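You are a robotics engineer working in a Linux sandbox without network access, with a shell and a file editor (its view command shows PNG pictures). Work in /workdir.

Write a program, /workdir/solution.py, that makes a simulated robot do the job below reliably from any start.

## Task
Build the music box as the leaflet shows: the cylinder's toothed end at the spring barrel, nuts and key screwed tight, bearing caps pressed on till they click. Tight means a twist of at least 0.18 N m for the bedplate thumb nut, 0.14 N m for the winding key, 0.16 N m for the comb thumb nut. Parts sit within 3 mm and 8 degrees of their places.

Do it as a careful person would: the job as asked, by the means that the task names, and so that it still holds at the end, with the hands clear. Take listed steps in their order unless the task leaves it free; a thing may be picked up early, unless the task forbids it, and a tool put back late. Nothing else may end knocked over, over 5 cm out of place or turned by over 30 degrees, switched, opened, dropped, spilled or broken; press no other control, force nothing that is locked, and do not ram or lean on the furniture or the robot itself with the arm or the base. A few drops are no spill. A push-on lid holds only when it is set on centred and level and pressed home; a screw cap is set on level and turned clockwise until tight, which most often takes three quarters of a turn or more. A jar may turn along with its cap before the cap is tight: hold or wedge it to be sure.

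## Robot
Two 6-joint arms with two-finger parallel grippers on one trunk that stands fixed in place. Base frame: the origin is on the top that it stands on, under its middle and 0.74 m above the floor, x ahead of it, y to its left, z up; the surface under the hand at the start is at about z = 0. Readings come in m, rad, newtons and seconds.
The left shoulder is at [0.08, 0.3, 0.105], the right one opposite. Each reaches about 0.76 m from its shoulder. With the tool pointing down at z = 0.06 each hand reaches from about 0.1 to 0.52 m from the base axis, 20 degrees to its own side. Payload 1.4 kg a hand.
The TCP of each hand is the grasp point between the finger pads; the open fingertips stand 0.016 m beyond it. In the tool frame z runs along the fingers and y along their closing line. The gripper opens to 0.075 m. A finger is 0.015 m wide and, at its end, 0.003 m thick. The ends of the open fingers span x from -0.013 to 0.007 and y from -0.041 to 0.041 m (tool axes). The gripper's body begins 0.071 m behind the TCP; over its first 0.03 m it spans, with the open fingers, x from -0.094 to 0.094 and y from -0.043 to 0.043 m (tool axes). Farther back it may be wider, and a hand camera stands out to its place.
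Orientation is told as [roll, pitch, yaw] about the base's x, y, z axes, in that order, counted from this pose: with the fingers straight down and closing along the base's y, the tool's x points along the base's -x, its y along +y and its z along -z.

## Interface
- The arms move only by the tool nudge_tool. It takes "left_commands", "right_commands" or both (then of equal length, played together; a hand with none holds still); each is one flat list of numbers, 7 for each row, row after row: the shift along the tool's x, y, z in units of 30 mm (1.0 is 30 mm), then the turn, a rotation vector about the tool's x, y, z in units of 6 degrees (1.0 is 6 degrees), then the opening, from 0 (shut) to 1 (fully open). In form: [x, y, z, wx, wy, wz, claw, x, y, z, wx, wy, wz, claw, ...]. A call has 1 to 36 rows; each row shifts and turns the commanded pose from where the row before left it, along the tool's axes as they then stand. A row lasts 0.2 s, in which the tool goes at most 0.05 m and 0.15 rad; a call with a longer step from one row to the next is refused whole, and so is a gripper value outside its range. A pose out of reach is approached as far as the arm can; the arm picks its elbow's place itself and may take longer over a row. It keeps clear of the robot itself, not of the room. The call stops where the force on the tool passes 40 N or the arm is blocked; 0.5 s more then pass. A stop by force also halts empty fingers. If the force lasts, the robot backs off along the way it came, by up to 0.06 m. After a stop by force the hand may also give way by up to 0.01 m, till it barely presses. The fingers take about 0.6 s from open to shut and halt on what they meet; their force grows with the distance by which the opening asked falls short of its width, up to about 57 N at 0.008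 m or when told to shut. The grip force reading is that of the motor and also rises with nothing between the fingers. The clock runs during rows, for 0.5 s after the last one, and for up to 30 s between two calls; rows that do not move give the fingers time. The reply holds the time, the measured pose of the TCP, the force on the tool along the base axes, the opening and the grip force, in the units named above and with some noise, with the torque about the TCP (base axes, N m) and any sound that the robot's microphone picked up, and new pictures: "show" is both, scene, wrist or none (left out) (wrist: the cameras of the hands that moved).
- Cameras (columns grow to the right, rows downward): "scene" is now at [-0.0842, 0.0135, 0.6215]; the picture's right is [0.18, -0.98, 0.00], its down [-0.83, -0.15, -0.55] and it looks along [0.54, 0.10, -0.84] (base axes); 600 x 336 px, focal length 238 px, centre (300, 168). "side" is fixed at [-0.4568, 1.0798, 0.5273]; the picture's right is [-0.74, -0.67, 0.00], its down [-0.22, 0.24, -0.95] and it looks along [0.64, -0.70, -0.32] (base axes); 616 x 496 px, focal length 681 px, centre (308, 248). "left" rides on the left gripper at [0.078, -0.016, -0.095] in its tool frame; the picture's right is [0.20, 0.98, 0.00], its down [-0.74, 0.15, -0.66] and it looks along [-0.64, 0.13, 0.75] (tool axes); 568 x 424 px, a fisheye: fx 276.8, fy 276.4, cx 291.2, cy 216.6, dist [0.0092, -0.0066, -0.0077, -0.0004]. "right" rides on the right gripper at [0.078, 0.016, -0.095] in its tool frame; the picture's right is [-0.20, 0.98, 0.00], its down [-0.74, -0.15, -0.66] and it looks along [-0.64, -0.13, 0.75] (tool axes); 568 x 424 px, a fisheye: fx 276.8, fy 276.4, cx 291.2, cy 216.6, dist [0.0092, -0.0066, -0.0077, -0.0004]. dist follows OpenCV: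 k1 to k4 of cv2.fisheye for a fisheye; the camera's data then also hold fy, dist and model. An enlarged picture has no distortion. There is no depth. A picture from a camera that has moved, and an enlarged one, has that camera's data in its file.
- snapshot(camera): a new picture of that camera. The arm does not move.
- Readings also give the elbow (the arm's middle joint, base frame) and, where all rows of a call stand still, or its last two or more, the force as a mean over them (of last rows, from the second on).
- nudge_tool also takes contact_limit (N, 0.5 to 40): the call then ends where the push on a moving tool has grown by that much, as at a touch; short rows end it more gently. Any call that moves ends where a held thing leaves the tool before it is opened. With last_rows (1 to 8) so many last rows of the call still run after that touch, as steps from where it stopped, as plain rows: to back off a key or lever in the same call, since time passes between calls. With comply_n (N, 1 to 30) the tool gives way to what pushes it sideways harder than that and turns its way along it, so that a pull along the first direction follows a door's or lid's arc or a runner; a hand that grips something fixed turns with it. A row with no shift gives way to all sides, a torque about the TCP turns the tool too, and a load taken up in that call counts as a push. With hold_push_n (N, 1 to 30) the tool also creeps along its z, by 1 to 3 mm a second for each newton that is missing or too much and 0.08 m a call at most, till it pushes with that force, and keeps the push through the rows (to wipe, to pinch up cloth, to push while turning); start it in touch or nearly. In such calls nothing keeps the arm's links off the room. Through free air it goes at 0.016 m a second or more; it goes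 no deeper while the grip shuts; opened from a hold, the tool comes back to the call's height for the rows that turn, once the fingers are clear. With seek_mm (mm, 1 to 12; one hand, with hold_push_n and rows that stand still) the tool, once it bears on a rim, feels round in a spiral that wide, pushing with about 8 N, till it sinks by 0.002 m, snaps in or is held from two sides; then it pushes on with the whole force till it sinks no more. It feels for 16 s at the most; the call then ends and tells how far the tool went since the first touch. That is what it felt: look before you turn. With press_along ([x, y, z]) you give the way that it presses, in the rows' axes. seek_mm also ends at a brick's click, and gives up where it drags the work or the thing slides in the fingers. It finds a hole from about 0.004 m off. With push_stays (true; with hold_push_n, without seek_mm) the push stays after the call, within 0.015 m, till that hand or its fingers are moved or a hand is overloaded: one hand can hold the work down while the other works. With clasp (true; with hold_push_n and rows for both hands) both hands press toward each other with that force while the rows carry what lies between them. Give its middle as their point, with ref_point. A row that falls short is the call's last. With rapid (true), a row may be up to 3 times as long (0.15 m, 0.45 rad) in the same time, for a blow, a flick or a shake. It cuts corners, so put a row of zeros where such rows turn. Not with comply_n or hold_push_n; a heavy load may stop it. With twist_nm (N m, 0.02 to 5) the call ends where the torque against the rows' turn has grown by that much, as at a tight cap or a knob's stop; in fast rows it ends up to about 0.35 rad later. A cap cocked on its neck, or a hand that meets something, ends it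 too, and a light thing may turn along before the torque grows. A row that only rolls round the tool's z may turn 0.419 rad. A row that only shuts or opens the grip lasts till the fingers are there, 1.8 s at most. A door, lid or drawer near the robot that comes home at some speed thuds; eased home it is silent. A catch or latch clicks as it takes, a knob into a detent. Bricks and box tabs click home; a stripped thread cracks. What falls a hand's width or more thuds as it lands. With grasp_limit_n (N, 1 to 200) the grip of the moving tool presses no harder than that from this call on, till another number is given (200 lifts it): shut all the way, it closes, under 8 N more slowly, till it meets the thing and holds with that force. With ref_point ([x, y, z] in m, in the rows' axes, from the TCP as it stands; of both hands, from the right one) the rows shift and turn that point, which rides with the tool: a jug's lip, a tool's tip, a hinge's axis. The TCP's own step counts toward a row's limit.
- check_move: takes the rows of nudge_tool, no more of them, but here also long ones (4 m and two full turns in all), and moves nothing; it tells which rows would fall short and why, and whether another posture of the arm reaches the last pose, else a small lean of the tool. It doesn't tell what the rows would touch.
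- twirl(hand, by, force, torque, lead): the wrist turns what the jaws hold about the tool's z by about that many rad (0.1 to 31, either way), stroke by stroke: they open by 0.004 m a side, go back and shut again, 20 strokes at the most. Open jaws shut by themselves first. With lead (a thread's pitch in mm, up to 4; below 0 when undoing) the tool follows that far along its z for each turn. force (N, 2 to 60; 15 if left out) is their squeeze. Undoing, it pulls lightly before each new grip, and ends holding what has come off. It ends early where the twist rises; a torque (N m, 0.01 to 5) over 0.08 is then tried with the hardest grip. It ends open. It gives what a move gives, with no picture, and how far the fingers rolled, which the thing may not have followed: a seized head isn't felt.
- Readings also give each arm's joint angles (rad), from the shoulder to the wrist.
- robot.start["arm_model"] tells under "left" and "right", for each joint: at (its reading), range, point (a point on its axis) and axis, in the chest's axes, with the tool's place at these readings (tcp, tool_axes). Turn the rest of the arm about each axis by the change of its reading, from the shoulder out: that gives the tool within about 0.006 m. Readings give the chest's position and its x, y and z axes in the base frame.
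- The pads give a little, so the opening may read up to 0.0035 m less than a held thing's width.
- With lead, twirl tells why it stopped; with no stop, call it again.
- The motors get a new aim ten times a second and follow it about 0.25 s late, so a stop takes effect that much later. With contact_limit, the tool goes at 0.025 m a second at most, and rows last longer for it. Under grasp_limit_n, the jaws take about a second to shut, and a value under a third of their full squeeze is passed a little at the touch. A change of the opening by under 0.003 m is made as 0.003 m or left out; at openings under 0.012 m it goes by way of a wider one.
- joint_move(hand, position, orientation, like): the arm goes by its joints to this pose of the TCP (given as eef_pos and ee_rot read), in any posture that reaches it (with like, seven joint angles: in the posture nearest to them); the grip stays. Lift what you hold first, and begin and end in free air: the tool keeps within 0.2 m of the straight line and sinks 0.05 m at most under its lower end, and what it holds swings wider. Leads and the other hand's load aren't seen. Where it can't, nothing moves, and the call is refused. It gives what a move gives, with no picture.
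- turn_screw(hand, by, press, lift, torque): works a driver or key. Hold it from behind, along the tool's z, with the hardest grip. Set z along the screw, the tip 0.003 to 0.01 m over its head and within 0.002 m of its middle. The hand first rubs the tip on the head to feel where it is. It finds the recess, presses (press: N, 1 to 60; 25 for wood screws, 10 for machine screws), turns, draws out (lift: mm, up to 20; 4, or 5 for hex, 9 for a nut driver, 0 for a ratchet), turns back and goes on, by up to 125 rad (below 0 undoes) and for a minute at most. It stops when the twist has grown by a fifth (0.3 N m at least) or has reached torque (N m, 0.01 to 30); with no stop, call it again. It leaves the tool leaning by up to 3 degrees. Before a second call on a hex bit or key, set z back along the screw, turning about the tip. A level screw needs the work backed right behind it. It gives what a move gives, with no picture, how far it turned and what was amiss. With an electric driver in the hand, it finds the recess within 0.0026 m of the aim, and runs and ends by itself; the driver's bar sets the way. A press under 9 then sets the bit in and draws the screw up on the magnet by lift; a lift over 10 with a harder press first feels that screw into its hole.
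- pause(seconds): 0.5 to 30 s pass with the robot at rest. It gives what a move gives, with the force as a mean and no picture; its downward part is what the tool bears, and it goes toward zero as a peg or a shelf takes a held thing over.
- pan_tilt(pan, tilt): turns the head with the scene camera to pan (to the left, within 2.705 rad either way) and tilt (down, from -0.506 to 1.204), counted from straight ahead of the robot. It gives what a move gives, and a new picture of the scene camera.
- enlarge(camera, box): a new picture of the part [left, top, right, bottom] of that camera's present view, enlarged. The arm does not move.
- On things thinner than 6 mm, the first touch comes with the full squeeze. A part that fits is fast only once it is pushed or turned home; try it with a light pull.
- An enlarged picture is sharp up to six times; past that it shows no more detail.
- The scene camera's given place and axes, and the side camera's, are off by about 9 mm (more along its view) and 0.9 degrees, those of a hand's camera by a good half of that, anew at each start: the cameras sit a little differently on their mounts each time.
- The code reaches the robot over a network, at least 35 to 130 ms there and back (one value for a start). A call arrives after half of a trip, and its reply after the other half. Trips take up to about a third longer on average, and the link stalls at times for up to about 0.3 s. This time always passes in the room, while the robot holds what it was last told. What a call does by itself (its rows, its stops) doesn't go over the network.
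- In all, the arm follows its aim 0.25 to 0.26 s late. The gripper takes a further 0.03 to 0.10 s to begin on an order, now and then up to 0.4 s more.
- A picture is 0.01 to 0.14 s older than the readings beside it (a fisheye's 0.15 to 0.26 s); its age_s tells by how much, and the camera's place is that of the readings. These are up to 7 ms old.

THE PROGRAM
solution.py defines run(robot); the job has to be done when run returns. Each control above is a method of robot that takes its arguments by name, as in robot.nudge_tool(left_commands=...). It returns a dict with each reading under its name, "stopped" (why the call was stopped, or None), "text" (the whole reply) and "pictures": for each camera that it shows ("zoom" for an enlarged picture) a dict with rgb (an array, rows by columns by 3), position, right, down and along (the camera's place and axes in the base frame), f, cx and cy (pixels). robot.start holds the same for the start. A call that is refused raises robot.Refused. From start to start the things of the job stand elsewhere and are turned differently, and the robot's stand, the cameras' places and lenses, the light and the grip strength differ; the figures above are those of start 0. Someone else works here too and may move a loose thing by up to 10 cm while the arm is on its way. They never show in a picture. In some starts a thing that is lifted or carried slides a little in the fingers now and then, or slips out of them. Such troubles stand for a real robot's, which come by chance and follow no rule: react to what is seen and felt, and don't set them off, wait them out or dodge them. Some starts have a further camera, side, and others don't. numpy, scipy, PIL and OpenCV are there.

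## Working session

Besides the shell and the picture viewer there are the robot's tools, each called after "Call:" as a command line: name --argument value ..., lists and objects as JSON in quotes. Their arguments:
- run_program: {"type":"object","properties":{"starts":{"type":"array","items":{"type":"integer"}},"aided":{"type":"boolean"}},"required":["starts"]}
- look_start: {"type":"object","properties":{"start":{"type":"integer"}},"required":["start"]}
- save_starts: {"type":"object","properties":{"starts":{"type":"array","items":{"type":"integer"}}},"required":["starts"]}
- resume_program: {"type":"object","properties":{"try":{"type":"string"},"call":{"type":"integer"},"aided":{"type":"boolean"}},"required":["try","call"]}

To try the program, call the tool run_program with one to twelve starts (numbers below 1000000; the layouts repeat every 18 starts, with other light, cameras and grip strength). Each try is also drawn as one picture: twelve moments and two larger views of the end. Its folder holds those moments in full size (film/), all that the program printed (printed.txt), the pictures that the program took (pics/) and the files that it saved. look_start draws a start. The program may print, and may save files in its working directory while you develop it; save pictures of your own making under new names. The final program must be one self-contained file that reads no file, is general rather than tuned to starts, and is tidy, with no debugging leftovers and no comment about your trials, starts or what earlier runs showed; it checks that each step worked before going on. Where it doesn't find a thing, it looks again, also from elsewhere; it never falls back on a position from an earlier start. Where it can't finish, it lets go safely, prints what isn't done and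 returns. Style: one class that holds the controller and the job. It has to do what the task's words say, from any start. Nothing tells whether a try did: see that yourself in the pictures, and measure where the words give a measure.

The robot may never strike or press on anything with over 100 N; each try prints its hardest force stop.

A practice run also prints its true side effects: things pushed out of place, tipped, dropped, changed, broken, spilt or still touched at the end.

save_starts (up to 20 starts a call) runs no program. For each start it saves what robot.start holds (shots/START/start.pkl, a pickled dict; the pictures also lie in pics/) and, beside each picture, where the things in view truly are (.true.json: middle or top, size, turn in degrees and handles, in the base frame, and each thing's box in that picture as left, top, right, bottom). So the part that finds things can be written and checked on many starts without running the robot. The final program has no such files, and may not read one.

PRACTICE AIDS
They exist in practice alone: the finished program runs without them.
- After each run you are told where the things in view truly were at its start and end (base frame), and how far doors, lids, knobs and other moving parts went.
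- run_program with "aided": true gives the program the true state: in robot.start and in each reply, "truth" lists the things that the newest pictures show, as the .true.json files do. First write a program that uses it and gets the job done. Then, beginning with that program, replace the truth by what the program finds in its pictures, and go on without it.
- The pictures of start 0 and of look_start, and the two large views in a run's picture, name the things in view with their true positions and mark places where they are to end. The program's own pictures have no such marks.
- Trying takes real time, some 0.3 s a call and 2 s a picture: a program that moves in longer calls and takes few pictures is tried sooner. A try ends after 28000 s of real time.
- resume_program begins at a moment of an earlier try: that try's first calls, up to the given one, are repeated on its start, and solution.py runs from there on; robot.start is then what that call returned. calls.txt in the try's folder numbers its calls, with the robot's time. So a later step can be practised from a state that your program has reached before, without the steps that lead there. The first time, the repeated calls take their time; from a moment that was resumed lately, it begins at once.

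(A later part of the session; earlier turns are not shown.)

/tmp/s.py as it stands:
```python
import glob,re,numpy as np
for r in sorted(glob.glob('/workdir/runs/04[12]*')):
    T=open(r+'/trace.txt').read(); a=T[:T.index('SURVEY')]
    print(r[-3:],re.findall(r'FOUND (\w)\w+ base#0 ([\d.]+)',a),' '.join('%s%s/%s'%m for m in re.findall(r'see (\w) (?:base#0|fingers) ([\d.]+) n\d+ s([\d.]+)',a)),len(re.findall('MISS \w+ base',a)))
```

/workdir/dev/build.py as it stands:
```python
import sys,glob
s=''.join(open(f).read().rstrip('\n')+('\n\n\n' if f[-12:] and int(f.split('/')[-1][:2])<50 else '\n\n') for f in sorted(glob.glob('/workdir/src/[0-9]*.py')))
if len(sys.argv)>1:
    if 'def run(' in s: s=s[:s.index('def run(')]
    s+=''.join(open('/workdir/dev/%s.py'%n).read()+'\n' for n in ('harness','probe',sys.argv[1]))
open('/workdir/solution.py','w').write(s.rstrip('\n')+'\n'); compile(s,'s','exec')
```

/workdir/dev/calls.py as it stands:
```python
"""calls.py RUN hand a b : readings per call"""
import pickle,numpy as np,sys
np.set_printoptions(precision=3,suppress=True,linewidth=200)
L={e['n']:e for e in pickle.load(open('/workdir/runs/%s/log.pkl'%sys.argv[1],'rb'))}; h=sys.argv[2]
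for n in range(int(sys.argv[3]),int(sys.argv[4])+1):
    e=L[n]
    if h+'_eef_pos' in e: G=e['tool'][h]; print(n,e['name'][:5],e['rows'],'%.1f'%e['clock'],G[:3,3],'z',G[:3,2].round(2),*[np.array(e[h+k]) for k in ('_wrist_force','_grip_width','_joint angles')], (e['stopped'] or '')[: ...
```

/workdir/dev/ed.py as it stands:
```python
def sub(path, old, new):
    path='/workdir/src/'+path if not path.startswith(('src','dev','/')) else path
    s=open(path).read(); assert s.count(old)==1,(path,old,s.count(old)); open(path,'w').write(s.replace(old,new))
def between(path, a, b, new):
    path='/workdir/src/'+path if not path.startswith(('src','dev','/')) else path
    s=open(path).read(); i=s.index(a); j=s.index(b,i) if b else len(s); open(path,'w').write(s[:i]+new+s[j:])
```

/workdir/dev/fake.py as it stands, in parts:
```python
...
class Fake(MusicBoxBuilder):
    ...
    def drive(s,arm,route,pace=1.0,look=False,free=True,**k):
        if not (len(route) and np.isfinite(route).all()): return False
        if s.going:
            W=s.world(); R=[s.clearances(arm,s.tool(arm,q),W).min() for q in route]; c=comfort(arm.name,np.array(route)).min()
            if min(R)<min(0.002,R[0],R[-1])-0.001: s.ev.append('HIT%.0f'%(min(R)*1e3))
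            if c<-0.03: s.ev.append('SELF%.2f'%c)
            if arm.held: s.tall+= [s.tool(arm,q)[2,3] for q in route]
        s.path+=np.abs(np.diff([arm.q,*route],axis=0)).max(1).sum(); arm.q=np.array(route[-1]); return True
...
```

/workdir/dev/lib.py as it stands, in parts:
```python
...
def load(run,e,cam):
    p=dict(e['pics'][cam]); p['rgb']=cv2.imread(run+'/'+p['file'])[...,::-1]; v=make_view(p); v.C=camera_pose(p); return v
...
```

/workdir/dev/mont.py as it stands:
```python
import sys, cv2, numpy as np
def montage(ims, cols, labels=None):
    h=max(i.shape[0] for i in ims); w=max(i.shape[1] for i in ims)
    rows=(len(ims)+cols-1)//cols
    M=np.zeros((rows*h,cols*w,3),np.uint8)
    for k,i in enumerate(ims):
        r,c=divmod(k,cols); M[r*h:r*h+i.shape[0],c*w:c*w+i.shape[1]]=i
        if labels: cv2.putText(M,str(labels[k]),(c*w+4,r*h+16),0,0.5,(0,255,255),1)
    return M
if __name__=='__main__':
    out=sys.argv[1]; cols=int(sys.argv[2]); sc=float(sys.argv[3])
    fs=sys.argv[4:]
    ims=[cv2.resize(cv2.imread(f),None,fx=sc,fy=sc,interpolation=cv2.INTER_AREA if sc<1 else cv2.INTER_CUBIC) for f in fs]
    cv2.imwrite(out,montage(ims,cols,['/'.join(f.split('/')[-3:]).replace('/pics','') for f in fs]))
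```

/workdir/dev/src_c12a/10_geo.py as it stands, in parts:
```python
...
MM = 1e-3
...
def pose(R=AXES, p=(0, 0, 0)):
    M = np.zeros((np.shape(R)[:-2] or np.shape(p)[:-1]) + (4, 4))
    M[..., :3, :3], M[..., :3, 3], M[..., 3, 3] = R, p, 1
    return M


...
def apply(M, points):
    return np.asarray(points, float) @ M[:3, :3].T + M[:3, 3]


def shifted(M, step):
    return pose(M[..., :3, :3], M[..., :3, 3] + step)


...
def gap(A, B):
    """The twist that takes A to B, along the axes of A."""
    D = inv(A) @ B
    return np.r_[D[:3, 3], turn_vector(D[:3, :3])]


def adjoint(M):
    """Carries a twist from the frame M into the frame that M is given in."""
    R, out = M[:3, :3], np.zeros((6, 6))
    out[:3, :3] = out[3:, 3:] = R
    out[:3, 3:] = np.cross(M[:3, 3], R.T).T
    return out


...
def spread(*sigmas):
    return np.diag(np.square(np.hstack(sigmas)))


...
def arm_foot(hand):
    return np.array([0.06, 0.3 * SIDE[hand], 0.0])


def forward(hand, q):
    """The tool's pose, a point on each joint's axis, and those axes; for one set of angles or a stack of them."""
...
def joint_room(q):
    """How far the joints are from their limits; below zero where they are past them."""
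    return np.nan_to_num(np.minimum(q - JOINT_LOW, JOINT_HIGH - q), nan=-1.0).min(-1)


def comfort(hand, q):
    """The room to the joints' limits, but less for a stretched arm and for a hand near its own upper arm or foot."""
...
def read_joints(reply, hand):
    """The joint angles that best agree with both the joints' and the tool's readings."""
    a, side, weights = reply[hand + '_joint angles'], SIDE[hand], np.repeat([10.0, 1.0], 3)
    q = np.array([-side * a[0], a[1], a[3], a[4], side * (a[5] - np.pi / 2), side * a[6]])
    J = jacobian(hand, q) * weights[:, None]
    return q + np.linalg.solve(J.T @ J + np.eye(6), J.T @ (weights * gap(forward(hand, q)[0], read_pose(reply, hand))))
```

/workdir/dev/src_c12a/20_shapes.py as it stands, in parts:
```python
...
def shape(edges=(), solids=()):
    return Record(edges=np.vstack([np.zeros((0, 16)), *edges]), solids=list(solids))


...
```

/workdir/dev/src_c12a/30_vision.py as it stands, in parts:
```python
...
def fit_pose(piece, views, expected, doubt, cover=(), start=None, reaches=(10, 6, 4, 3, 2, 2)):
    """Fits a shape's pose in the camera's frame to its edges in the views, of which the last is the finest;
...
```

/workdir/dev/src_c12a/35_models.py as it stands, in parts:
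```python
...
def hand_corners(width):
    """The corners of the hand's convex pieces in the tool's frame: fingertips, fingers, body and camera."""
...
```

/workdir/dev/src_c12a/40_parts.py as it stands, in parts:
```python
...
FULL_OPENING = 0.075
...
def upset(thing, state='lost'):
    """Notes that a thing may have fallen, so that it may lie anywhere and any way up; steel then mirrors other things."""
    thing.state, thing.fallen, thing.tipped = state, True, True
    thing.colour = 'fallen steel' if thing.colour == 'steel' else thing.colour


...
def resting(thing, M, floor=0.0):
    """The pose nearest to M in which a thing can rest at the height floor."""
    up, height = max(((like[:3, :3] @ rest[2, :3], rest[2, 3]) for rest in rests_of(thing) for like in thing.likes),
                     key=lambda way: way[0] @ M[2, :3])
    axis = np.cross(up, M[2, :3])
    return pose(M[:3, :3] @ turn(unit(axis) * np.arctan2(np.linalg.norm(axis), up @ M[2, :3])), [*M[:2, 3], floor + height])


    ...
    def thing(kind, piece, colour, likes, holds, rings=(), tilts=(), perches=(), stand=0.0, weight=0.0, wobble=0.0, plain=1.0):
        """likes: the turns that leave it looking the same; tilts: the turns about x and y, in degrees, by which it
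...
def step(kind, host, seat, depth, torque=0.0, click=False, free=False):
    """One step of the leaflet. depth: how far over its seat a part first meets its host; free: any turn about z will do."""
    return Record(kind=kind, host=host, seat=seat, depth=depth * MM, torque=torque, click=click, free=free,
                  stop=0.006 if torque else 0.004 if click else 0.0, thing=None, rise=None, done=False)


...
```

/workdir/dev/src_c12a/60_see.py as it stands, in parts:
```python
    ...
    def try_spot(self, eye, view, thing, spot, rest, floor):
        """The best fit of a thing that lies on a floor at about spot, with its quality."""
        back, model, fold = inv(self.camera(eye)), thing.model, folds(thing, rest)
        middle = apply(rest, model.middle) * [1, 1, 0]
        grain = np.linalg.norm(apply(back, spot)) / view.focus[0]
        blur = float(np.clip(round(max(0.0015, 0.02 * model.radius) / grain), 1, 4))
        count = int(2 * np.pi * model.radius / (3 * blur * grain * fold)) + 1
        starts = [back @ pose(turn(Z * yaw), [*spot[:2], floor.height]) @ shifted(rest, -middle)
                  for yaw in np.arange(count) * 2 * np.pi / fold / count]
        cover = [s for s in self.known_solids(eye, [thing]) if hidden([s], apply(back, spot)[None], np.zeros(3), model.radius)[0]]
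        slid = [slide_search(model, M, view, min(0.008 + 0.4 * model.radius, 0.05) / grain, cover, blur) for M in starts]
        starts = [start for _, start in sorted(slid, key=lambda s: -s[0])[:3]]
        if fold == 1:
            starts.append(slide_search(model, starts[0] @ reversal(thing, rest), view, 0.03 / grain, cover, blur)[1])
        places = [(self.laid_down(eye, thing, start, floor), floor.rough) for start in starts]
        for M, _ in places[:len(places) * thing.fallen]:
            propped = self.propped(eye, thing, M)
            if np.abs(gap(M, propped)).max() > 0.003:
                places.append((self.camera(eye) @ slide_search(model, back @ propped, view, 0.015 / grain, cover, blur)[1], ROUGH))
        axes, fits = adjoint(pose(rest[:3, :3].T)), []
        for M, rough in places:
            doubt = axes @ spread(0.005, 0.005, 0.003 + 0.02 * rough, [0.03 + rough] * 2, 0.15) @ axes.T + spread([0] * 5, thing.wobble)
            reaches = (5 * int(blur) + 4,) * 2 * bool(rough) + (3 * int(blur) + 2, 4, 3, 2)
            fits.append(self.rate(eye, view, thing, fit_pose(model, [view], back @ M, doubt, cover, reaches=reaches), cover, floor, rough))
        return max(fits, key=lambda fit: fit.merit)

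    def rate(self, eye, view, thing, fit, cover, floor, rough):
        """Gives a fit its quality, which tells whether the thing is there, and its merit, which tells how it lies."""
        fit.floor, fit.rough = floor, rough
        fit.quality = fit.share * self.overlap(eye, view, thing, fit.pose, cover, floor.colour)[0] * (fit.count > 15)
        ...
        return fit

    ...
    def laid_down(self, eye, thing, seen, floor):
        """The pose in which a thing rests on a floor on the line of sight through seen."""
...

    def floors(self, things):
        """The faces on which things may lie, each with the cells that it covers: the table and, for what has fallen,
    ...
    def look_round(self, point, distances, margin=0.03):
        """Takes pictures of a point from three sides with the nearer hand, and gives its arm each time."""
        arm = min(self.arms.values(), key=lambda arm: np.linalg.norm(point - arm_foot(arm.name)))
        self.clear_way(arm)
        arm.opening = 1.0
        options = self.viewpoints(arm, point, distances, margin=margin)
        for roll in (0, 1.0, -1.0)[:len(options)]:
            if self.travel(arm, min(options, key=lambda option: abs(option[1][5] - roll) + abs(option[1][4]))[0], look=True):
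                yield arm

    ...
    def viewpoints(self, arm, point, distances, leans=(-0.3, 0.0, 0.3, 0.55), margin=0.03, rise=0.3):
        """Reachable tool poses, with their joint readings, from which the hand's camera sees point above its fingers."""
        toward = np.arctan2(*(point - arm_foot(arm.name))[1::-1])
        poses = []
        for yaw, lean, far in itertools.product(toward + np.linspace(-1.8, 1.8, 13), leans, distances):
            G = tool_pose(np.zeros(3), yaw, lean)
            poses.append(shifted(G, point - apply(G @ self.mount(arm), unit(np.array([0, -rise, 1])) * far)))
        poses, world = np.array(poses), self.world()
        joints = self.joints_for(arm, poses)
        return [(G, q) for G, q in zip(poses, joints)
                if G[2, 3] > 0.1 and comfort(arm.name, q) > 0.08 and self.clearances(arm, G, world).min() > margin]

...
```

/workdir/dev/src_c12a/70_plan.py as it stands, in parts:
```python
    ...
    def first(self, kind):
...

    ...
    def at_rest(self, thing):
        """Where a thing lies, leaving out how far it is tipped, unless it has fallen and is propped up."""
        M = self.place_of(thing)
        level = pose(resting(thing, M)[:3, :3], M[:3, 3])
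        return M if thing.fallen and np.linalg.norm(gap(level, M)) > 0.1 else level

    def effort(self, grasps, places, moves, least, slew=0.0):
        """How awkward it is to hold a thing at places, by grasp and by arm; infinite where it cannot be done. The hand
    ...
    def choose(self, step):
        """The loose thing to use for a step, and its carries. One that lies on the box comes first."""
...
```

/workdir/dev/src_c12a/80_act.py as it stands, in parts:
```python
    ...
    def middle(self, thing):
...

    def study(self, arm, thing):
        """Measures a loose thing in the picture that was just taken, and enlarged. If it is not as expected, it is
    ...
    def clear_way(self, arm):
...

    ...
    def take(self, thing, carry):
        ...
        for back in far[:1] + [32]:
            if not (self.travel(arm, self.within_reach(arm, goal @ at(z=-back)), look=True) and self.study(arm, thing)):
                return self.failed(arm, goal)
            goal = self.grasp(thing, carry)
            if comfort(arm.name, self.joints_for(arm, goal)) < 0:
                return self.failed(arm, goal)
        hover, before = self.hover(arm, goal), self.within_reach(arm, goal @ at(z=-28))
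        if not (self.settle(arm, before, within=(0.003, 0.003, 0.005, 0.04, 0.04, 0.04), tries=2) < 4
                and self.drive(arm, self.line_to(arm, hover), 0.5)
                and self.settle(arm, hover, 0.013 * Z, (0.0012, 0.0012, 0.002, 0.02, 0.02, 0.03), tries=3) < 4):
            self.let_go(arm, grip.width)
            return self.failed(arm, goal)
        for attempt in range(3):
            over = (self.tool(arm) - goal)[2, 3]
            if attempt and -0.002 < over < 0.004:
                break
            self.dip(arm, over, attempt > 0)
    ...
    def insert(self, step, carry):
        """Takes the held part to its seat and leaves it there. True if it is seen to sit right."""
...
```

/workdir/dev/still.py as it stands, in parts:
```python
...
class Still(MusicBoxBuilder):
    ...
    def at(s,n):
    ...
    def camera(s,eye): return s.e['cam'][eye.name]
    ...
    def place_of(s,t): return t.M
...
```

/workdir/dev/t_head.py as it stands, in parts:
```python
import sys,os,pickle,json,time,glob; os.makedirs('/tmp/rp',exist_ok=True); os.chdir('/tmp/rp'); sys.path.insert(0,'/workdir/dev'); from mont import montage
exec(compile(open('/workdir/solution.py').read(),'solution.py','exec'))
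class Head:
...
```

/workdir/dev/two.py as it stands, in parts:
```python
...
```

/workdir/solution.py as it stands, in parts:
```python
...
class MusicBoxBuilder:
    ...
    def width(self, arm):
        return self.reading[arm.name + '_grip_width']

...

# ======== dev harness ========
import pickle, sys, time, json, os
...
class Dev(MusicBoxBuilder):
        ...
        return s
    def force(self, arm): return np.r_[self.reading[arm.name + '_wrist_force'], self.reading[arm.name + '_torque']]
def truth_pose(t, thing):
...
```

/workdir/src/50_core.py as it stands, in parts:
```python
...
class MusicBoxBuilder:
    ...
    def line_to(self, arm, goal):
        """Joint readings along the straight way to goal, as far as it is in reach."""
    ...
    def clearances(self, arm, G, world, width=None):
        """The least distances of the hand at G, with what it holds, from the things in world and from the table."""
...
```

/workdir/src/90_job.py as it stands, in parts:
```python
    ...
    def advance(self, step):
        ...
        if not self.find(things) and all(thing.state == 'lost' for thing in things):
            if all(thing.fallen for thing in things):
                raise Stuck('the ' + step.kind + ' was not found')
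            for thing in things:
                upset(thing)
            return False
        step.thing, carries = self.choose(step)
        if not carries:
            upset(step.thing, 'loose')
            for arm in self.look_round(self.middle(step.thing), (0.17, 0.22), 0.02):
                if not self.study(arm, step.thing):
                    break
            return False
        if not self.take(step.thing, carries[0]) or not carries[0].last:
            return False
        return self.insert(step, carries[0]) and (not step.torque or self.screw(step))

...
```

View /workdir/dev/m1.png

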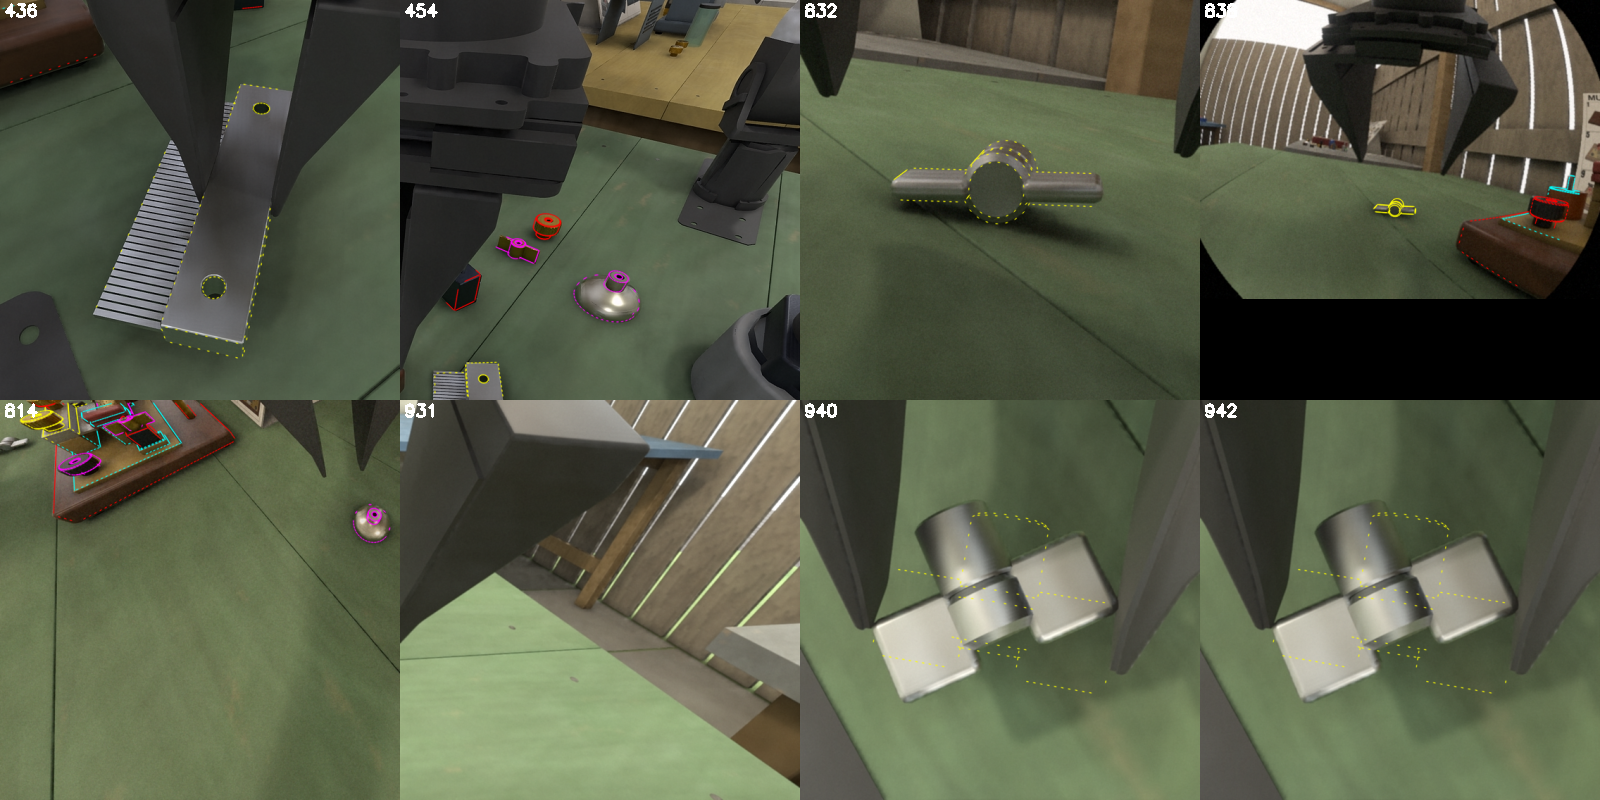

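```bash
cd /workdir; f(){ awk -F'[][]' -v a=$2 -v b=$3 '$2>=a && $2<=b' runs/$1/trace.txt | grep -v "see . \(base\|bedplate\)\|try " | cut -c1-175; }; f 049_start1812 826 866; python3 -W ignore dev/calls.py 049_start1812 left 831 837; echo; f 049_start1816 805 815;  f 049_start1816 925 1000 | grep -v settle
```

```text
[828]   see l key#7 0.70 n249 s1.9 [  -1.    -0.1   -1.3  -56.7 -106.3  -14.1]
[828] plan key#7 [29. 52.  1.] 0.9s left lean 41 -> [0.3 0.5 0. ]; left lean 0 -> [0.4  0.39 0.06];
[830]   see l key#7 0.62 n265 s2.7 [ -1.    2.8   1.2 -12.2 -17.4   5.2]
[832]   see l key#7 0.71 n233 s2.3 [  0.8   1.    1.3 -14.8 -20.7  -0. ]
[833]   settle 1 calls 0.3 [-0.8  0.   0.6]
[834] TEXT stopped in row 3 (left hand): the force on the tool passed its limit at 40 N (the readings are from after the stop); the commanded pose is now the measured one
[837] FAILED [('take', 2231), ('take', 1715)]
[837] took False 0.0585 [-0.6  2.2 -3.7]
[837] ADVANCE key clock 1307
[837] plan key#7 [29. 52.  1.] 1.1s left lean 41 -> [0.3 0.5 0. ]; left lean 0 -> [0.4  0.39 0.06];
[839]   see l key#7 0.66 n263 s1.5 [-0.5  1.3  0.5 -7.6  0.2  1.5]
[841]   see l key#7 0.71 n236 s1.6 [ 0.7  0.7  1.1 -9.9 -6.5  2.6]
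[842]   settle 1 calls 0.9 [-2.6 -2.1 -1.9]
[845]   settle 2 calls 0.9 [-0.4  0.1 -1.7]
[849]   see l key#7 0.85 n222 s1.8 [   0.1    0.3    0.4  -97.4 -124.5    6.7]
[849] took True 0.0407 [ 0.1  0.8 -4.2]
[849] ADVANCE key clock 1321
[851]   see l key#7 0.87 n222 s0.4 [ 0.1  0.1 -0.  -3.9  0.9  1.5]
[851] set down key#7
[853]   see l key#7 0.52 n221 s0.3 [ 0.  -0.   0.1 -0.5  0.6  2.4]
[853]   settle 0 calls 0.7 [-2.1 -0.2  0.7]
[857]   see l key#7 0.39 n229 s1.6 [   2.1    0.6   -0.3    0.5   -2.9 -115. ]
[857] plan key#7 [30. 50.  1.] 0.1s left lean 0 -> [0.4  0.39 0.06];
[859]   MISS left key#7 share 0.32 n 146
[863]   see l key#7 0.54 n145 s0.6 [ 0.2  0.4 -1.  -2.3 -3.4 -0. ]
[863] FOUND left key#7 0.60 [29.56 49.91  1.37] up [-0. -0.  1.]
[863] FAILED [('take', 2231), ('take', 1706)]
[863] took False 0.0296 [-0.1  0.4 -2.7]
[863] ADVANCE key clock 1341
[863] plan key#7 [30. 50.  1.] 0.1s left lean 20 -> [0.4  0.39 0.06];
[865]   see l key#7 0.58 n284 s1.4 [ 1.8  2.5 -0.   2.3  1.1  6.2]
831 nudge 6 1300.8 [0.273 0.484 0.039] z [ 0.39  0.65 -0.65] [2.2 0.5 2.8] 0.0585 [-0.56  -0.438  0.     2.709  0.042  1.902  0.291] 
833 nudge 1 1301.9 [0.273 0.486 0.035] z [ 0.39  0.65 -0.65] [ 1.2 -1.1  3.2] 0.0585 [-0.574 -0.419  0.     2.714  0.014  1.892  0.283] 
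834 nudge 3 1303.3 [0.276 0.497 0.018] z [ 0.37  0.64 -0.67] [0.8 0.7 0. ] 0.0581 [-0.609 -0.3    0.     2.714 -0.086  1.868  0.26 ] stopped in row 3 (left hand): the force 
835 joint 0 1304.1 [0.276 0.497 0.018] z [ 0.37  0.64 -0.67] [ 0.9 -0.4  0.5] 0.0585 [-0.609 -0.3    0.     2.714 -0.087  1.868  0.26 ] 
836 nudge 2 1305.2 [0.276 0.497 0.018] z [ 0.37  0.64 -0.67] [0.8 0.1 0.8] 0.0585 [-0.609 -0.3    0.     2.714 -0.087  1.868  0.26 ] 
837 nudge 6 1307.0 [0.262 0.48  0.036] z [ 0.37  0.64 -0.67] [-0.6  2.2 -3.7] 0.0585 [-0.56  -0.466  0.     2.71   0.101  1.902  0.297] 

[805]   see r governor#4 0.92 n76 s1.6 [ 0.1 -0.2 -0.5 10.9 -0.2 -1.4]
[805]   see r fan#6 0.82 n166 s0.5 [ 0.3 -0.   0.4 -4.6  5.4  7.4]
[805] sits True [-0.03 -0.28  0.28] [ 3. -4.]
[805] DONE 11 fan
[805] CHECKPOINT before 12 key clock 1252.8 real 1409
[805] ADVANCE key clock 1253
[805] plan key#7 [ 41. -14.   1.] 0.8s right lean 0 -> [0.24 0.05 0.  ]; left lean 0 -> [0.3  0.33 0.06];
[807]   MISS right key#7 share 0.29 n 144
[814]   see r middle bell#15 0.63 n89 s0.3 [ 0.2  0.  -0.4  6.1  4.6  0. ]
[814] FOUND right middle bell#15 0.44 [ 42.57 -17.3    1.3 ] up [-0.  0.  1.]
[814] FAILED [('take', 2231), ('take', 1706)]
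[814] took False 0.0287 [7.8 5.1 1.6]
[814] ADVANCE key clock 1259
[931]   see l key#7 0.79 n141 s1.9 [ -1.7  -2.8  -3.6  16.1 -22.2   0. ]
[931] FOUND left key#7 0.64 [12.97 37.19  0.69] up [ 0.02  1.   -0.  ]
[931] plan key#7 [13. 37.  1.] 1.2s left lean 35 -> [0.27 0.53 0.01]; left lean 55 -> [0.36 0.44 0.  ]; left lean 0 -> [0.3  0.33 0.06];
[933]   see l key#7 0.75 n273 s1.5 [-0.9 -1.7 -0.9  9.3 41.8 -8.2]
[935]   see l key#7 0.68 n243 s2.0 [ 0.3  0.8  0.4  4.6 11.1 20. ]
[940]   MISS left key#7 share 0.14 n 99
[940]   MISS left key#7 share 0.15 n 99
[940]   MISS left key#7 share 0.18 n 110
[940] took False 0.0423 [-1.7  1.1 -3.6]
[940] ADVANCE key clock 1384
[942]   MISS left key#7 share 0.12 n 99
[942]   MISS left key#7 share 0.13 n 99
[942]   MISS left key#7 share 0.18 n 111
[942] set down key#7
[944]   MISS left key#7 share 0.14 n 100
[944]   MISS left key#7 share 0.17 n 108
[944]   MISS left key#7 share 0.16 n 109
[949]   MISS left key#7 share 0.21 n 130
[950]   see l key#7 0.71 n123 s1.8 [  0.2   0.3  -2.6 -94.9  -5.   -0. ]
[950] FOUND left key#7 0.60 [26.22 54.22  0.69] up [ 0.09  1.   -0.  ]
[950] plan key#7 [26. 54.  1.] 0.9s left lean 41 -> [0.3 0.5 0. ]; left lean 0 -> [0.3  0.33 0.06];
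[952]   see l key#7 0.67 n265 s2.5 [  3.5  -1.3   0.4 -68.5   2.9  -3.2]
[954]   see l key#7 0.68 n250 s1.5 [ 1.   0.8  0.5  0.3  8.7 -2.5]
[961]   see l key#7 0.79 n226 s2.0 [   1.5    0.1    0.6 -157.8    5.7   -2.3]
[961] took True 0.0405 [-1.2 -0.2 -3.9]
[961] ADVANCE key clock 1416
[963]   see l key#7 0.73 n226 s0.5 [ 0.2 -0.  -0.  -2.7  3.5 -3.1]
[963] set down key#7
[966]   see l key#7 0.60 n226 s0.3 [ 0.   0.   0.2  1.  -0.3  1.9]
[971]   see l key#7 0.64 n234 s1.1 [ 0.9 -0.8  0.7 -5.8 -6.2 14.6]
[971] plan key#7 [30. 50.  1.] 0.0s left lean 0 -> [0.3  0.33 0.06];
[973]   MISS left key#7 share 0.29 n 147
[976]   see l key#7 0.47 n146 s1.1 [ 0.1  0.4 -1.1  7.7 13.4  0. ]
[976] FOUND left key#7 0.55 [29.78 50.    1.37] up [-0.  0.  1.]
[976] FAILED [('take', 2231), ('take', 1706)]
[976] took False 0.0305 [-0.3  0.  -2.6]
[976] ADVANCE key clock 1437
[976] plan key#7 [30. 50.  1.] 0.1s left lean 20 -> [0.3  0.33 0.06];
[978]   see l key#7 0.58 n286 s1.6 [  2.6   2.   -0.3   1.7   1.5 -26.1]
[980]   see l key#7 0.63 n272 s1.3 [ 1.4  0.1  0.1 -0.4  0.1 -5.5]
[989]   see l key#7 0.56 n178 s1.5 [  0.5   1.   -0.6 -23.   -1.1 -13.2]
[989] took True 0.0127 [ 1.5  0.  -2.9]
[991]   see l key#7 0.65 n188 s0.8 [ 0.   0.1 -0.  -2.2  4.8  8.4]
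[997]   see l key#7 0.61 n190 s0.6 [-0.   0.1 -0.  -0.7  3.5  4.7]
[997] line_up True
[999]   bear 3: 10.7 [-2.6  0.6  8.4]
[1000]   bear 6: 10.6 [-1.3  0.3 10.1]
[1000] lower False [  0.7  -0.5  17.1  -4.4 -12.7  54.3] -> [-0.6 -0.5 10.6 -3.1 21.4 55. ] [-1.3  0.3 10.1]
```

```bash
cd /workdir; sed -n '/^def hand_corners/,/^def [a-z_]*(.*):$/p' src/35_models.py | head -30; grep -n "HAND_HULL\|JOINT_LOW\|JOINT_HIGH" src/[1-4]*.py; sed -n '/^def comfort/,/^$/p' src/10_geo.py; cat > dev/h1.py <<'E'
exec(open('/workdir/dev/lib.py').read()) if False else None
import pickle,numpy as np,sys
src=open('/workdir/solution.py').read(); exec(src[:src.index('# ======== dev harness')])
np.set_printoptions(precision=3,suppress=True,linewidth=200)
for run,ns,h in (('049_start1812',(831,833,834,843,844,845,846),'left'),('048_start720',(564,565),'left')):
    L={e['n']:e for e in pickle.load(open('/workdir/runs/%s/log.pkl'%run,'rb'))}
    for n in ns:
        e=L[n]; G=e['tool'][h]; q=read_joints(e,h)
        print(run,n,G[:3,3],G[:3,2],[round(float(apply(G,p*MM)[:,2].min()),4) for p in hand_corners(e[h+'_grip_width']/MM)],q,comfort(h,q),joint_room(q),forward(h,q)[1][:,2], e[h+'_wrist_force'])
E
python3 -W ignore dev/h1.py
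```

```text
def hand_corners(width):
    """The corners of the hand's convex pieces in the tool's frame: fingertips, fingers, body and camera."""
    levels = [(16, -3, 3.2), (3, -17, 5.7), (-11, -29, 7.9), (-36, -55, 18), (-55, -94, 27), (-71, -94, 35)]
    rings = {side: [[(x, side * (width / 2 + y), z) for x in (back, 7.2) for y in (0, thick)] for z, back, thick in levels]
             for side in (1, -1)}
    pieces = [sum(rings[side][a:b], []) for a, b in ((0, 3), (2, 4), (3, 6)) for side in (1, -1)]
    pieces.append(list(itertools.product((-115, 10), (-50, 50), (-71, -110))))
    pieces.append(list(itertools.product((-90, 0), (-45, 45), (-110, -200))))
    pieces.append([(x, y, z) for x, z in ((68, -118), (80, -92), (96, -100), (112, -122), (88, -144)) for y in (-32, 32)])
    return [np.array(piece, float) for piece in pieces]


src/10_geo.py:84:JOINT_LOW = np.array([-2.5, -1.53, 0.45, -1.53, -1.53, -2.05])
src/10_geo.py:85:JOINT_HIGH = np.array([2.5, 2.05, 3.05, 1.53, 1.53, 2.05])
src/10_geo.py:135:    return np.nan_to_num(np.minimum(q - JOINT_LOW, JOINT_HIGH - q), nan=-1.0).min(-1)
src/10_geo.py:142:    room = np.fmin(joint_room(q), 0.3 * (q[..., 2] - JOINT_LOW[2]))
src/40_parts.py:153:HAND_HULL = hand_model(40).points[ConvexHull(hand_model(40).points).vertices]
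def comfort(hand, q):
    """The room to the joints' limits, but less for a stretched arm and for a hand near its own upper arm or foot."""
    G, points, _ = forward(hand, np.nan_to_num(q))
    balls = HAND_BALLS[:, :3] * [1, SIDE[hand], 1] @ np.swapaxes(G[..., :3, :3], -1, -2) + G[..., None, :3, 3]
    room = np.fmin(joint_room(q), 0.3 * (q[..., 2] - JOINT_LOW[2]))
    foot, shoulder, elbow = (points[..., k, None, :] for k in range(3))
    for start, end, radius in ((shoulder, elbow, 0.041), (foot + 0.063 * Z, foot + 0.104 * Z, 0.048),
                               (foot + [0, -0.07, 0.041], foot + [0, 0.07, 0.041], 0.038)):
        along = np.clip(((balls - start) * (end - start)).sum(-1) / np.square(end - start).sum(-1), 0, 1)
        apart = np.linalg.norm(balls - start - (end - start) * along[..., None], axis=-1) - HAND_BALLS[:, 3] - radius
        room = np.minimum(room, 6 * apart.min(-1))
    return room

049_start1812 831 [0.273 0.484 0.039] [ 0.39   0.653 -0.649] [0.0236, 0.0236, 0.0411, 0.0411, 0.0573, 0.0573, 0.0779, 0.1109, 0.0314] [ 0.56  -0.438  2.709  0.041  0.331  0.291] 0.34141427723292006 0.34141427723292006 [0.    0.105 0.344 0.232 0.182 0.182] [2.2, 0.5, 2.8]
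049_start1812 833 [0.273 0.486 0.035] [ 0.388  0.652 -0.652] [0.0195, 0.0195, 0.0371, 0.0371, 0.0534, 0.0534, 0.0741, 0.1071, 0.0277] [ 0.574 -0.42   2.714  0.014  0.321  0.283] 0.33588231043950323 0.33588231043950323 [0.    0.105 0.346 0.229 0.179 0.179] [1.2, -1.1, 3.2]
049_start1812 834 [0.276 0.497 0.018] [ 0.373  0.644 -0.669] [0.0023, 0.0017, 0.0204, 0.0197, 0.0371, 0.0363, 0.0576, 0.0912, 0.0132] [ 0.61  -0.301  2.713 -0.086  0.297  0.26 ] 0.33697431158572044 0.33697431158572044 [0.    0.105 0.357 0.215 0.164 0.164] [0.8, 0.7, 0.0]
049_start1812 843 [0.281 0.501 0.018] [ 0.385  0.642 -0.663] [0.0017, 0.0017, 0.0196, 0.0196, 0.0362, 0.0362, 0.0573, 0.0906, 0.0121] [ 0.621 -0.279  2.707 -0.115  0.28   0.25 ] 0.34283984867705364 0.34283984867705364 [0.    0.105 0.359 0.213 0.163 0.163] [-5.4, -9.1, 7.3]
049_start1812 844 [0.285 0.505 0.02 ] [ 0.398  0.652 -0.646] [0.0037, 0.0043, 0.0211, 0.0217, 0.0371, 0.0379, 0.0576, 0.0904, 0.0108] [ 0.624 -0.267  2.708 -0.152  0.279  0.248] 0.3422703836549026 0.3422703836549026 [0.    0.105 0.36  0.211 0.162 0.162] [-2.0, -2.6, 0.4]
049_start1812 845 [0.285 0.505 0.02 ] [ 0.4    0.652 -0.644] [0.0041, 0.0046, 0.0215, 0.022, 0.0375, 0.0381, 0.0579, 0.0907, 0.011] [ 0.625 -0.269  2.707 -0.154  0.277  0.243] 0.3430948018249276 0.3430948018249276 [0.    0.105 0.36  0.211 0.163 0.163] [0.7, 0.7, -2.7]
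049_start1812 846 [0.285 0.505 0.018] [ 0.396  0.649 -0.649] [0.0017, 0.0019, 0.0192, 0.0195, 0.0354, 0.0357, 0.056, 0.089, 0.0095] [ 0.625 -0.257  2.707 -0.157  0.277  0.241] 0.3431135095595663 0.3431135095595663 [0.    0.105 0.36  0.21  0.161 0.161] [-4.0, -6.7, 4.8]
048_start720 564 [0.251 0.478 0.032] [ 0.623  0.473 -0.623] [0.0164, 0.0163, 0.0332, 0.0331, 0.0488, 0.0487, 0.0683, 0.1004, 0.0191] [ 0.78  -0.515  2.828  0.016 -0.094 -0.099] 0.19596728946624914 0.22244874093514122 [0.    0.105 0.335 0.213 0.163 0.163] [1.9, -0.3, 3.3]
048_start720 565 [0.263 0.488 0.02 ] [ 0.624  0.471 -0.623] [0.0039, 0.0039, 0.0207, 0.0207, 0.0363, 0.0363, 0.0559, 0.088, 0.0067] [ 0.768 -0.371  2.819 -0.118 -0.09  -0.091] 0.23086655539803846 0.23086655539803846 [0.    0.105 0.351 0.201 0.15  0.15 ] [1.5, 1.6, -1.5]
```

```bash
cd /workdir; grep -n "^ROUGH\|^GOOD_FIT\|^BLOCKED\|^CLEAR\|^HEADROOM\|^SLOPES\|^CARRY\|^NO_WAY" src/*.py; cd dev && python3 - <<'E'
from ed import *
sub('60_see.py','''        axes, fits = adjoint(pose(rest[:3, :3].T)), []
        for M, rough in places:
            doubt = axes @ spread(0.005, 0.005, 0.003 + 0.02 * rough, [0.03 + rough] * 2, 0.15) @ axes.T + spread([0] * 5, thing.wobble)
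            reaches = (5 * int(blur) + 4,) * 2 * bool(rough) + (3 * int(blur) + 2, 4, 3, 2)
            fits.append(self.rate(eye, view, thing, fit_pose(model, [view], back @ M, doubt, cover, reaches=reaches), cover, floor, rough))
        return max(fits, key=lambda fit: fit.merit)
''','''        axes = adjoint(pose(rest[:3, :3].T))

        def fitted(M, rough):
            doubt = axes @ spread(0.005, 0.005, 0.003 + 0.02 * rough, [0.03 + rough] * 2, 0.15) @ axes.T + spread([0] * 5, thing.wobble)
            reaches = (5 * int(blur) + 4,) * 2 * bool(rough) + (3 * int(blur) + 2, 4, 3, 2)
            return self.rate(eye, view, thing, fit_pose(model, [view], back @ M, doubt, cover, reaches=reaches), cover, floor, rough)

        best = max(itertools.starmap(fitted, places), key=lambda fit: fit.merit)
        flat = fitted(self.laid_down(eye, thing, best.pose, floor), floor.rough) if best.rough > floor.rough else best
        return flat if flat.merit > 0.93 * best.merit else best
''')
sub('60_see.py','''        """Takes pictures of a point from three sides with the nearer hand, and gives its arm each time."""
        arm = min(self.arms.values(), key=lambda arm: np.linalg.norm(point - arm_foot(arm.name)))
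        self.clear_way(arm)
        arm.opening = 1.0
        options = self.viewpoints(arm, point, distances, margin=margin)
''','''        """Takes pictures of a point from three sides, with the nearer hand if that can, and gives its arm each time."""
        arms = sorted(self.arms.values(), key=lambda arm: np.linalg.norm(point - arm_foot(arm.name)))
        arm, options = max([(arm, self.viewpoints(arm, point, distances, margin=margin)) for arm in arms],
                           key=lambda pair: min(len(pair[1]), 3))
        self.clear_way(arm)
        arm.opening = 1.0
''')
sub('60_see.py','''and self.clearances(arm, G, world).min() > margin]''','''and self.clearances(arm, G, world, FULL_OPENING).min() > margin]''')
sub('70_plan.py','''        """Where a thing lies, leaving out how far it is tipped, unless it has fallen and is propped up."""
        M = self.place_of(thing)
        level = pose(resting(thing, M)[:3, :3], M[:3, 3])
        return M if thing.fallen and np.linalg.norm(gap(level, M)) > 0.1 else level
''','''        """Where a thing lies, leaving out how far it is tipped, unless it has fallen and is propped up."""
        M = self.place_of(thing)
        level = pose(resting(thing, M)[:3, :3], M[:3, 3])
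        M = M if thing.fallen and np.linalg.norm(gap(level, M)) > 0.1 else level
        return shifted(M, thing.fallen * max(0, -apply(M, thing.model.points)[:, 2].min()) * Z)
''')
sub('90_job.py','''            upset(step.thing, 'loose')
            for arm in self.look_round(self.middle(step.thing), (0.17, 0.22), 0.02):
                if not self.study(arm, step.thing):
                    break
            return False
''','''            upset(step.thing, 'loose')
            if all(self.study(arm, step.thing) for arm in self.look_round(self.middle(step.thing), (0.17, 0.22), 0.02)):
                if not self.choose(step)[1]:
                    upset(step.thing)
            return False
''')
sub('80_act.py','''self.drive(arm, self.line_to(arm, hover), 0.5)''','''self.drive(arm, self.line_to(arm, shifted(hover, 0.002 * Z)), 0.4)''')
E
cd /workdir; python3 dev/build.py x_full; cat > dev/h2.py <<'E'
exec(open('/workdir/dev/still.py').read())
s=Still('049_start1817'); th=s.first('comb'); upset(th); ims=[]
eye,v=s.at(441); th.state='lost'; fl=s.floors([th])[0]
for rest in th.rests:
    f=s.try_spot(eye,v,th,np.array([.16,.12,.011]),rest,fl); M=s.camera(eye)@f.pose
    print(rest[2,2].round(2),'q %.2f share %.2f n %d rough %.2f'%(f.quality,f.share,f.count,f.rough),(M[:3,3]*1e3).round(),M[:3,2].round(2))
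E
python3 -W ignore dev/h2.py; cat dev/fake.py | head -50
```

```text
src/40_parts.py:4:CLEAR = 0.016
src/40_parts.py:8:CARRY, NO_WAY = 3.0, 80.0
src/40_parts.py:9:GOOD_FIT = 0.35
src/40_parts.py:10:BLOCKED = 12
src/40_parts.py:11:ROUGH = 0.15
src/40_parts.py:12:SLOPES = np.array([(x, y, 0) for x in np.sinh(np.linspace(-2, 2, 21)) / 8 for y in np.sinh(np.linspace(-2, 2, 21)) / 8])
src/40_parts.py:14:HEADROOM = 0.027
1.0 q 0.82 share 0.90 n 114 rough 0.00 [139. 136.  -0.] [-0.  0.  1.]
"""kinematic stand-in: fake.py [-r seed] [-v] N.. runs the job's planning and routes with perfect sensing"""
exec(open('/workdir/dev/t_plan.py').read().split("if __name__=='__main__':\n  for n")[0])
import traceback
class Fake(MusicBoxBuilder):
    def init(s): s.ev=[]; s.w={h:FULL_OPENING for h in SIDE}; s.path=0.0; s.tall=[]; s.reading=dict(s.reading,clock=0)
    def call(s,name,**k): return {}
    def play(s,*a,**k): return True
    def resync(s,arm): s.synced=arm
    def width(s,arm): return arm.grip.width if arm.held else s.w[arm.name]
    def grip(s,arm,width,look=False,**k):
        arm.opening=float(np.clip(width/FULL_OPENING,0,1)); s.w[arm.name]=width or s.want-0.0015
    def take(s,thing,c):
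        s.want=c.grip.width; s.ev.append('%s%.0f'%(c.arm.name[0],lean(c.goal@c.grip.pose))); c.slew and s.ev.append('Slew'); return super().take(thing,c)
    def drive(s,arm,route,pace=1.0,look=False,free=True,**k):
        if not (len(route) and np.isfinite(route).all()): return False
        if s.going:
            W=s.world(); R=[s.clearances(arm,s.tool(arm,q),W).min() for q in route]; c=comfort(arm.name,np.array(route)).min()
            if min(R)<min(0.002,R[0],R[-1])-0.001: s.ev.append('HIT%.0f'%(min(R)*1e3))
            if c<-0.03: s.ev.append('SELF%.2f'%c)
            if arm.held: s.tall+= [s.tool(arm,q)[2,3] for q in route]
        s.path+=np.abs(np.diff([arm.q,*route],axis=0)).max(1).sum(); arm.q=np.array(route[-1]); return True
    going=False
    def travel(s,arm,goal,*a,**k):
        s.going=True; r=super().travel(arm,goal,*a,**k); s.going=False
        if not r: s.ev.append('NOTRAVEL'+('H' if arm.held else '')); s.bad=(arm,arm.q.copy(),goal)
        if not r and STOP: raise KeyboardInterrupt
        return r
    def route(s,arm,end):
        t=time.time(); r=super().route(arm,end); t=time.time()-t; s.rt+=t
        if t>3 or not r: s.ev.append('T%.0f%s'%(t,'' if r else 'X'))
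        return r
    rt=0
    def settle(s,arm,goal,*a,**k):
        end=s.joints_for(arm,goal)
        if joint_room(end)<-0.02 or np.abs(end-arm.q).max()>0.4: return np.inf
        arm.q=end; return 0.0
    def study(s,*a): return True
    def see_held(s,*a): return True
    def sight(s,*a): return True
    def sits(s,*a): return True
    def find(s,things): return not any(t.state=='lost' for t in things)
    def lower(s,arm,step,v):
        q=s.joints_for(arm,shifted(s.seat_pose(step,v),Z*step.stop)@inv(s.in_hand(arm)))
        if joint_room(q)>-0.02: arm.q=q; return True
    def press(s,*a): return True
    def bear(s,*a): return 0.0
    def screw(s,step):
        n=max(len(s.arc(a,step.thing)) for a in s.arms.values()); s.ev.append('/%.1f'%(0.1*n-0.1)); s.put(step.thing,step.seat,0.001,0.01,step.thing.host); return n>=6
    def failed(s,arm,G):
        f=traceback.extract_stack()[-2]; s.ev.append('F:%s'%f.name); return super().failed(arm,G)
```

```bash
cd /workdir; cd dev && python3 - <<'E'
from ed import *
sub('90_job.py','''            if all(self.study(arm, step.thing) for arm in self.look_round(self.middle(step.thing), (0.17, 0.22), 0.02)):
                if not self.choose(step)[1]:
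                    upset(step.thing)
''','''            views = self.look_round(self.middle(step.thing), (0.17, 0.22), 0.02)
            if all(self.study(arm, step.thing) for arm in views) and not self.choose(step)[1]:
                upset(step.thing)
''')
E
cd /workdir; ls runs/048_start723 | grep -v "^state_\|^p[0-9]" | head; ls runs/048_start723/pics | wc -l; ls runs/048_start723/pics | sed -n '1,3p'; ls -la runs/048_start723/log.pkl; python3 - <<'E'
import pickle,glob
L=pickle.load(open('/workdir/runs/048_start723/log.pkl','rb')); print(len(L))
import os
P=sorted(os.listdir('/workdir/runs/048_start723/pics')) if os.path.isdir('/workdir/runs/048_start723/pics') else []
print([p for p in P if p.endswith('png')][500:503])
E
```

```text
calls.txt
film
film.png
log.pkl
pics
printed.txt
solution.py
start.pkl
trace.txt
25154
000_left.json
000_left.png
000_right.json
-rw-r--r-- 1 agent agent 60328342 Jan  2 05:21 runs/048_start723/log.pkl
13179
['10389_zoom.png', '1038_zoom.png', '10390_zoom.png']
```

```bash
cd /workdir; python3 - <<'E'
import sys; sys.path.insert(0,'dev')
import cv2,glob
from mont import montage
ims=[]
for r,ns in (('048_start723',(974,1012,1139,1170)),('048_start727',(1141,1161,1291,1311))):
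    for n in ns:
        f=glob.glob('runs/%s/pics/%03d_*.png'%(r,n))
        if f:
            im=cv2.imread(f[0]); ims.append(cv2.resize(im,(400,int(400*im.shape[0]/im.shape[1]))))
            ims[-1]=cv2.copyMakeBorder(ims[-1],0,400-ims[-1].shape[0],0,0,cv2.BORDER_CONSTANT)
cv2.imwrite('dev/m1.png',montage(ims,4))
E
rm -rf runs/048_start727/pics/[2-9]???_* runs/048_start727/pics/?????_* runs/048_start723/pics/[2-9]???_* runs/048_start723/pics/?????_* runs/048_start731/pics/????_* runs/048_start731/pics/?????_*; df -h . | tail -1
```

```text
/dev/vda        252G   46G   36G  56% /bash: /bin/rm: Argument list too long
```

View /workdir/dev/m1.png

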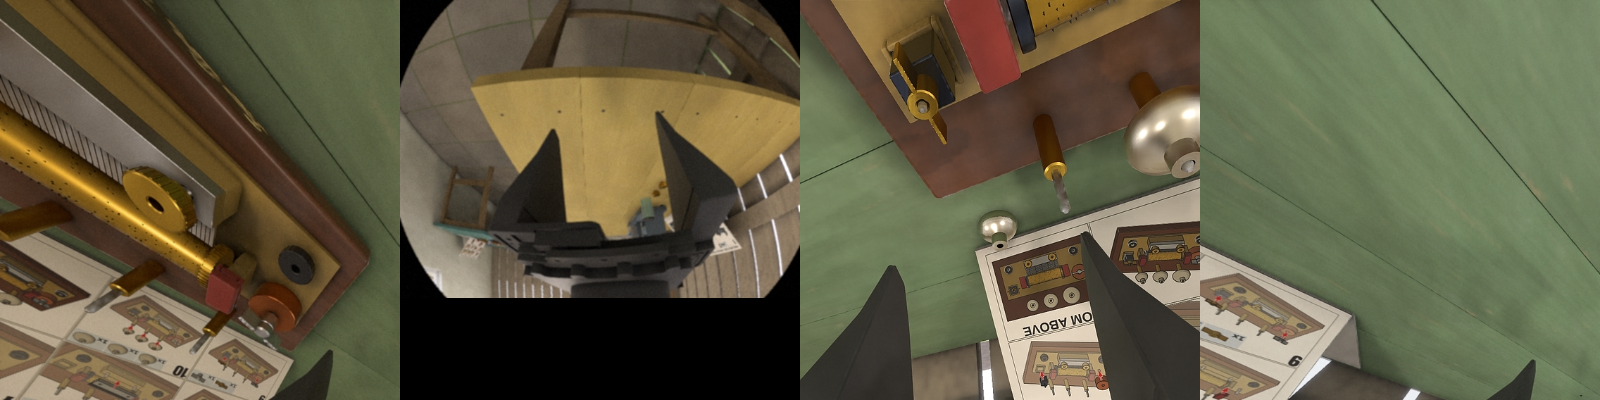

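```bash
cd /workdir; python3 dev/build.py x_full; cat > dev/h3.py <<'E'
import pickle,os,shutil,glob
for r,a,b in (('048_start723',940,1263),('048_start727',1119,1438)):
    d='/workdir/runs/'+r; L=pickle.load(open(d+'/log.pkl','rb')); L=[e for e in L if e['n']<=b+5]; k=0
    for e in L:
        if e['pics']:
            k+=1
            if e['n']>=a:
                for c,p in e['pics'].items():
                    f='%s/pics/%03d_%s.png'%(d,k,c)
                    if os.path.exists(f): shutil.copy(f,d+'/'+p['file'])
                    else: print('missing',r,e['n'],k,c)
    pickle.dump(L,open(d+'/log.pkl','wb'))
E
python3 dev/h3.py | head -5; for r in 723 727 731; do find runs/048_start$r/pics -regex '.*/[0-9][0-9][0-9][0-9]+_.*' -delete; done; S=400 python3 -W ignore dev/two.py 048_start723:974,1012,1139,1170 -r
```

```text
missing 048_start723 946 541 left
missing 048_start723 947 542 left
missing 048_start723 948 543 zoom
missing 048_start723 949 544 zoom
missing 048_start723 950 545 zoom[ WARN:0@0.697] global loadsave.cpp:275 findDecoder imread_('/workdir/runs/048_start723/p0974_zoom.png'): can't open/read file: check file path/integrity
Traceback (most recent call last):
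  File "/workdir/dev/show.py", line 8, in <module>
    v=load(run,e,c); k=n
  File "/workdir/dev/lib.py", line 7, in load
    p=dict(e['pics'][cam]); p['rgb']=cv2.imread(run+'/'+p['file'])[...,::-1]; v=make_view(p); v.C=camera_pose(p); return v
                                     ~~~~~~~~~~~~~~~~~~~~~~~~~~~~~^^^^^^^^^^
TypeError: 'NoneType' object is not subscriptable
```

View /workdir/dev/m1.png

```text
read_image /workdir/dev/m1.png failed: ret.returncode=1, ret.stderr=b'convert: the picture is 6400x100 pixels; each side may be at most 4096\n'
```

```bash
cd /workdir; ls runs/048_start723/pics | sort -n | sed -n '1,24p' | tr '\n' ' '; head -12 runs/048_start723/calls.txt | cut -c1-150; ls runs/048_start723/pics | sort -n | tail -2
```

```text
000_left.json 000_left.png 000_right.json 000_right.png 000_scene.json 000_scene.png 000_side.json 000_side.png 011_scene.json 011_scene.png 012_zoom.json 012_zoom.png 013_zoom.json 013_zoom.png 015_zoom.json 015_zoom.png 016_zoom.json 016_zoom.png 017_zoom.json 017_zoom.png 018_zoom.json 018_zoom.png 019_zoom.json 019_zoom.png 1 1.1 s joint_move
2 2.3 s nudge_tool
3 3.1 s joint_move
4 4.4 s nudge_tool
5 5.3 s joint_move
6 8.2 s nudge_tool
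7 9.1 s joint_move
8 11.9 s nudge_tool
9 13.1 s pan_tilt
10 17.9 s enlarge
11 18.8 s enlarge
12 19.8 s enlarge
999_zoom.json
999_zoom.png
```

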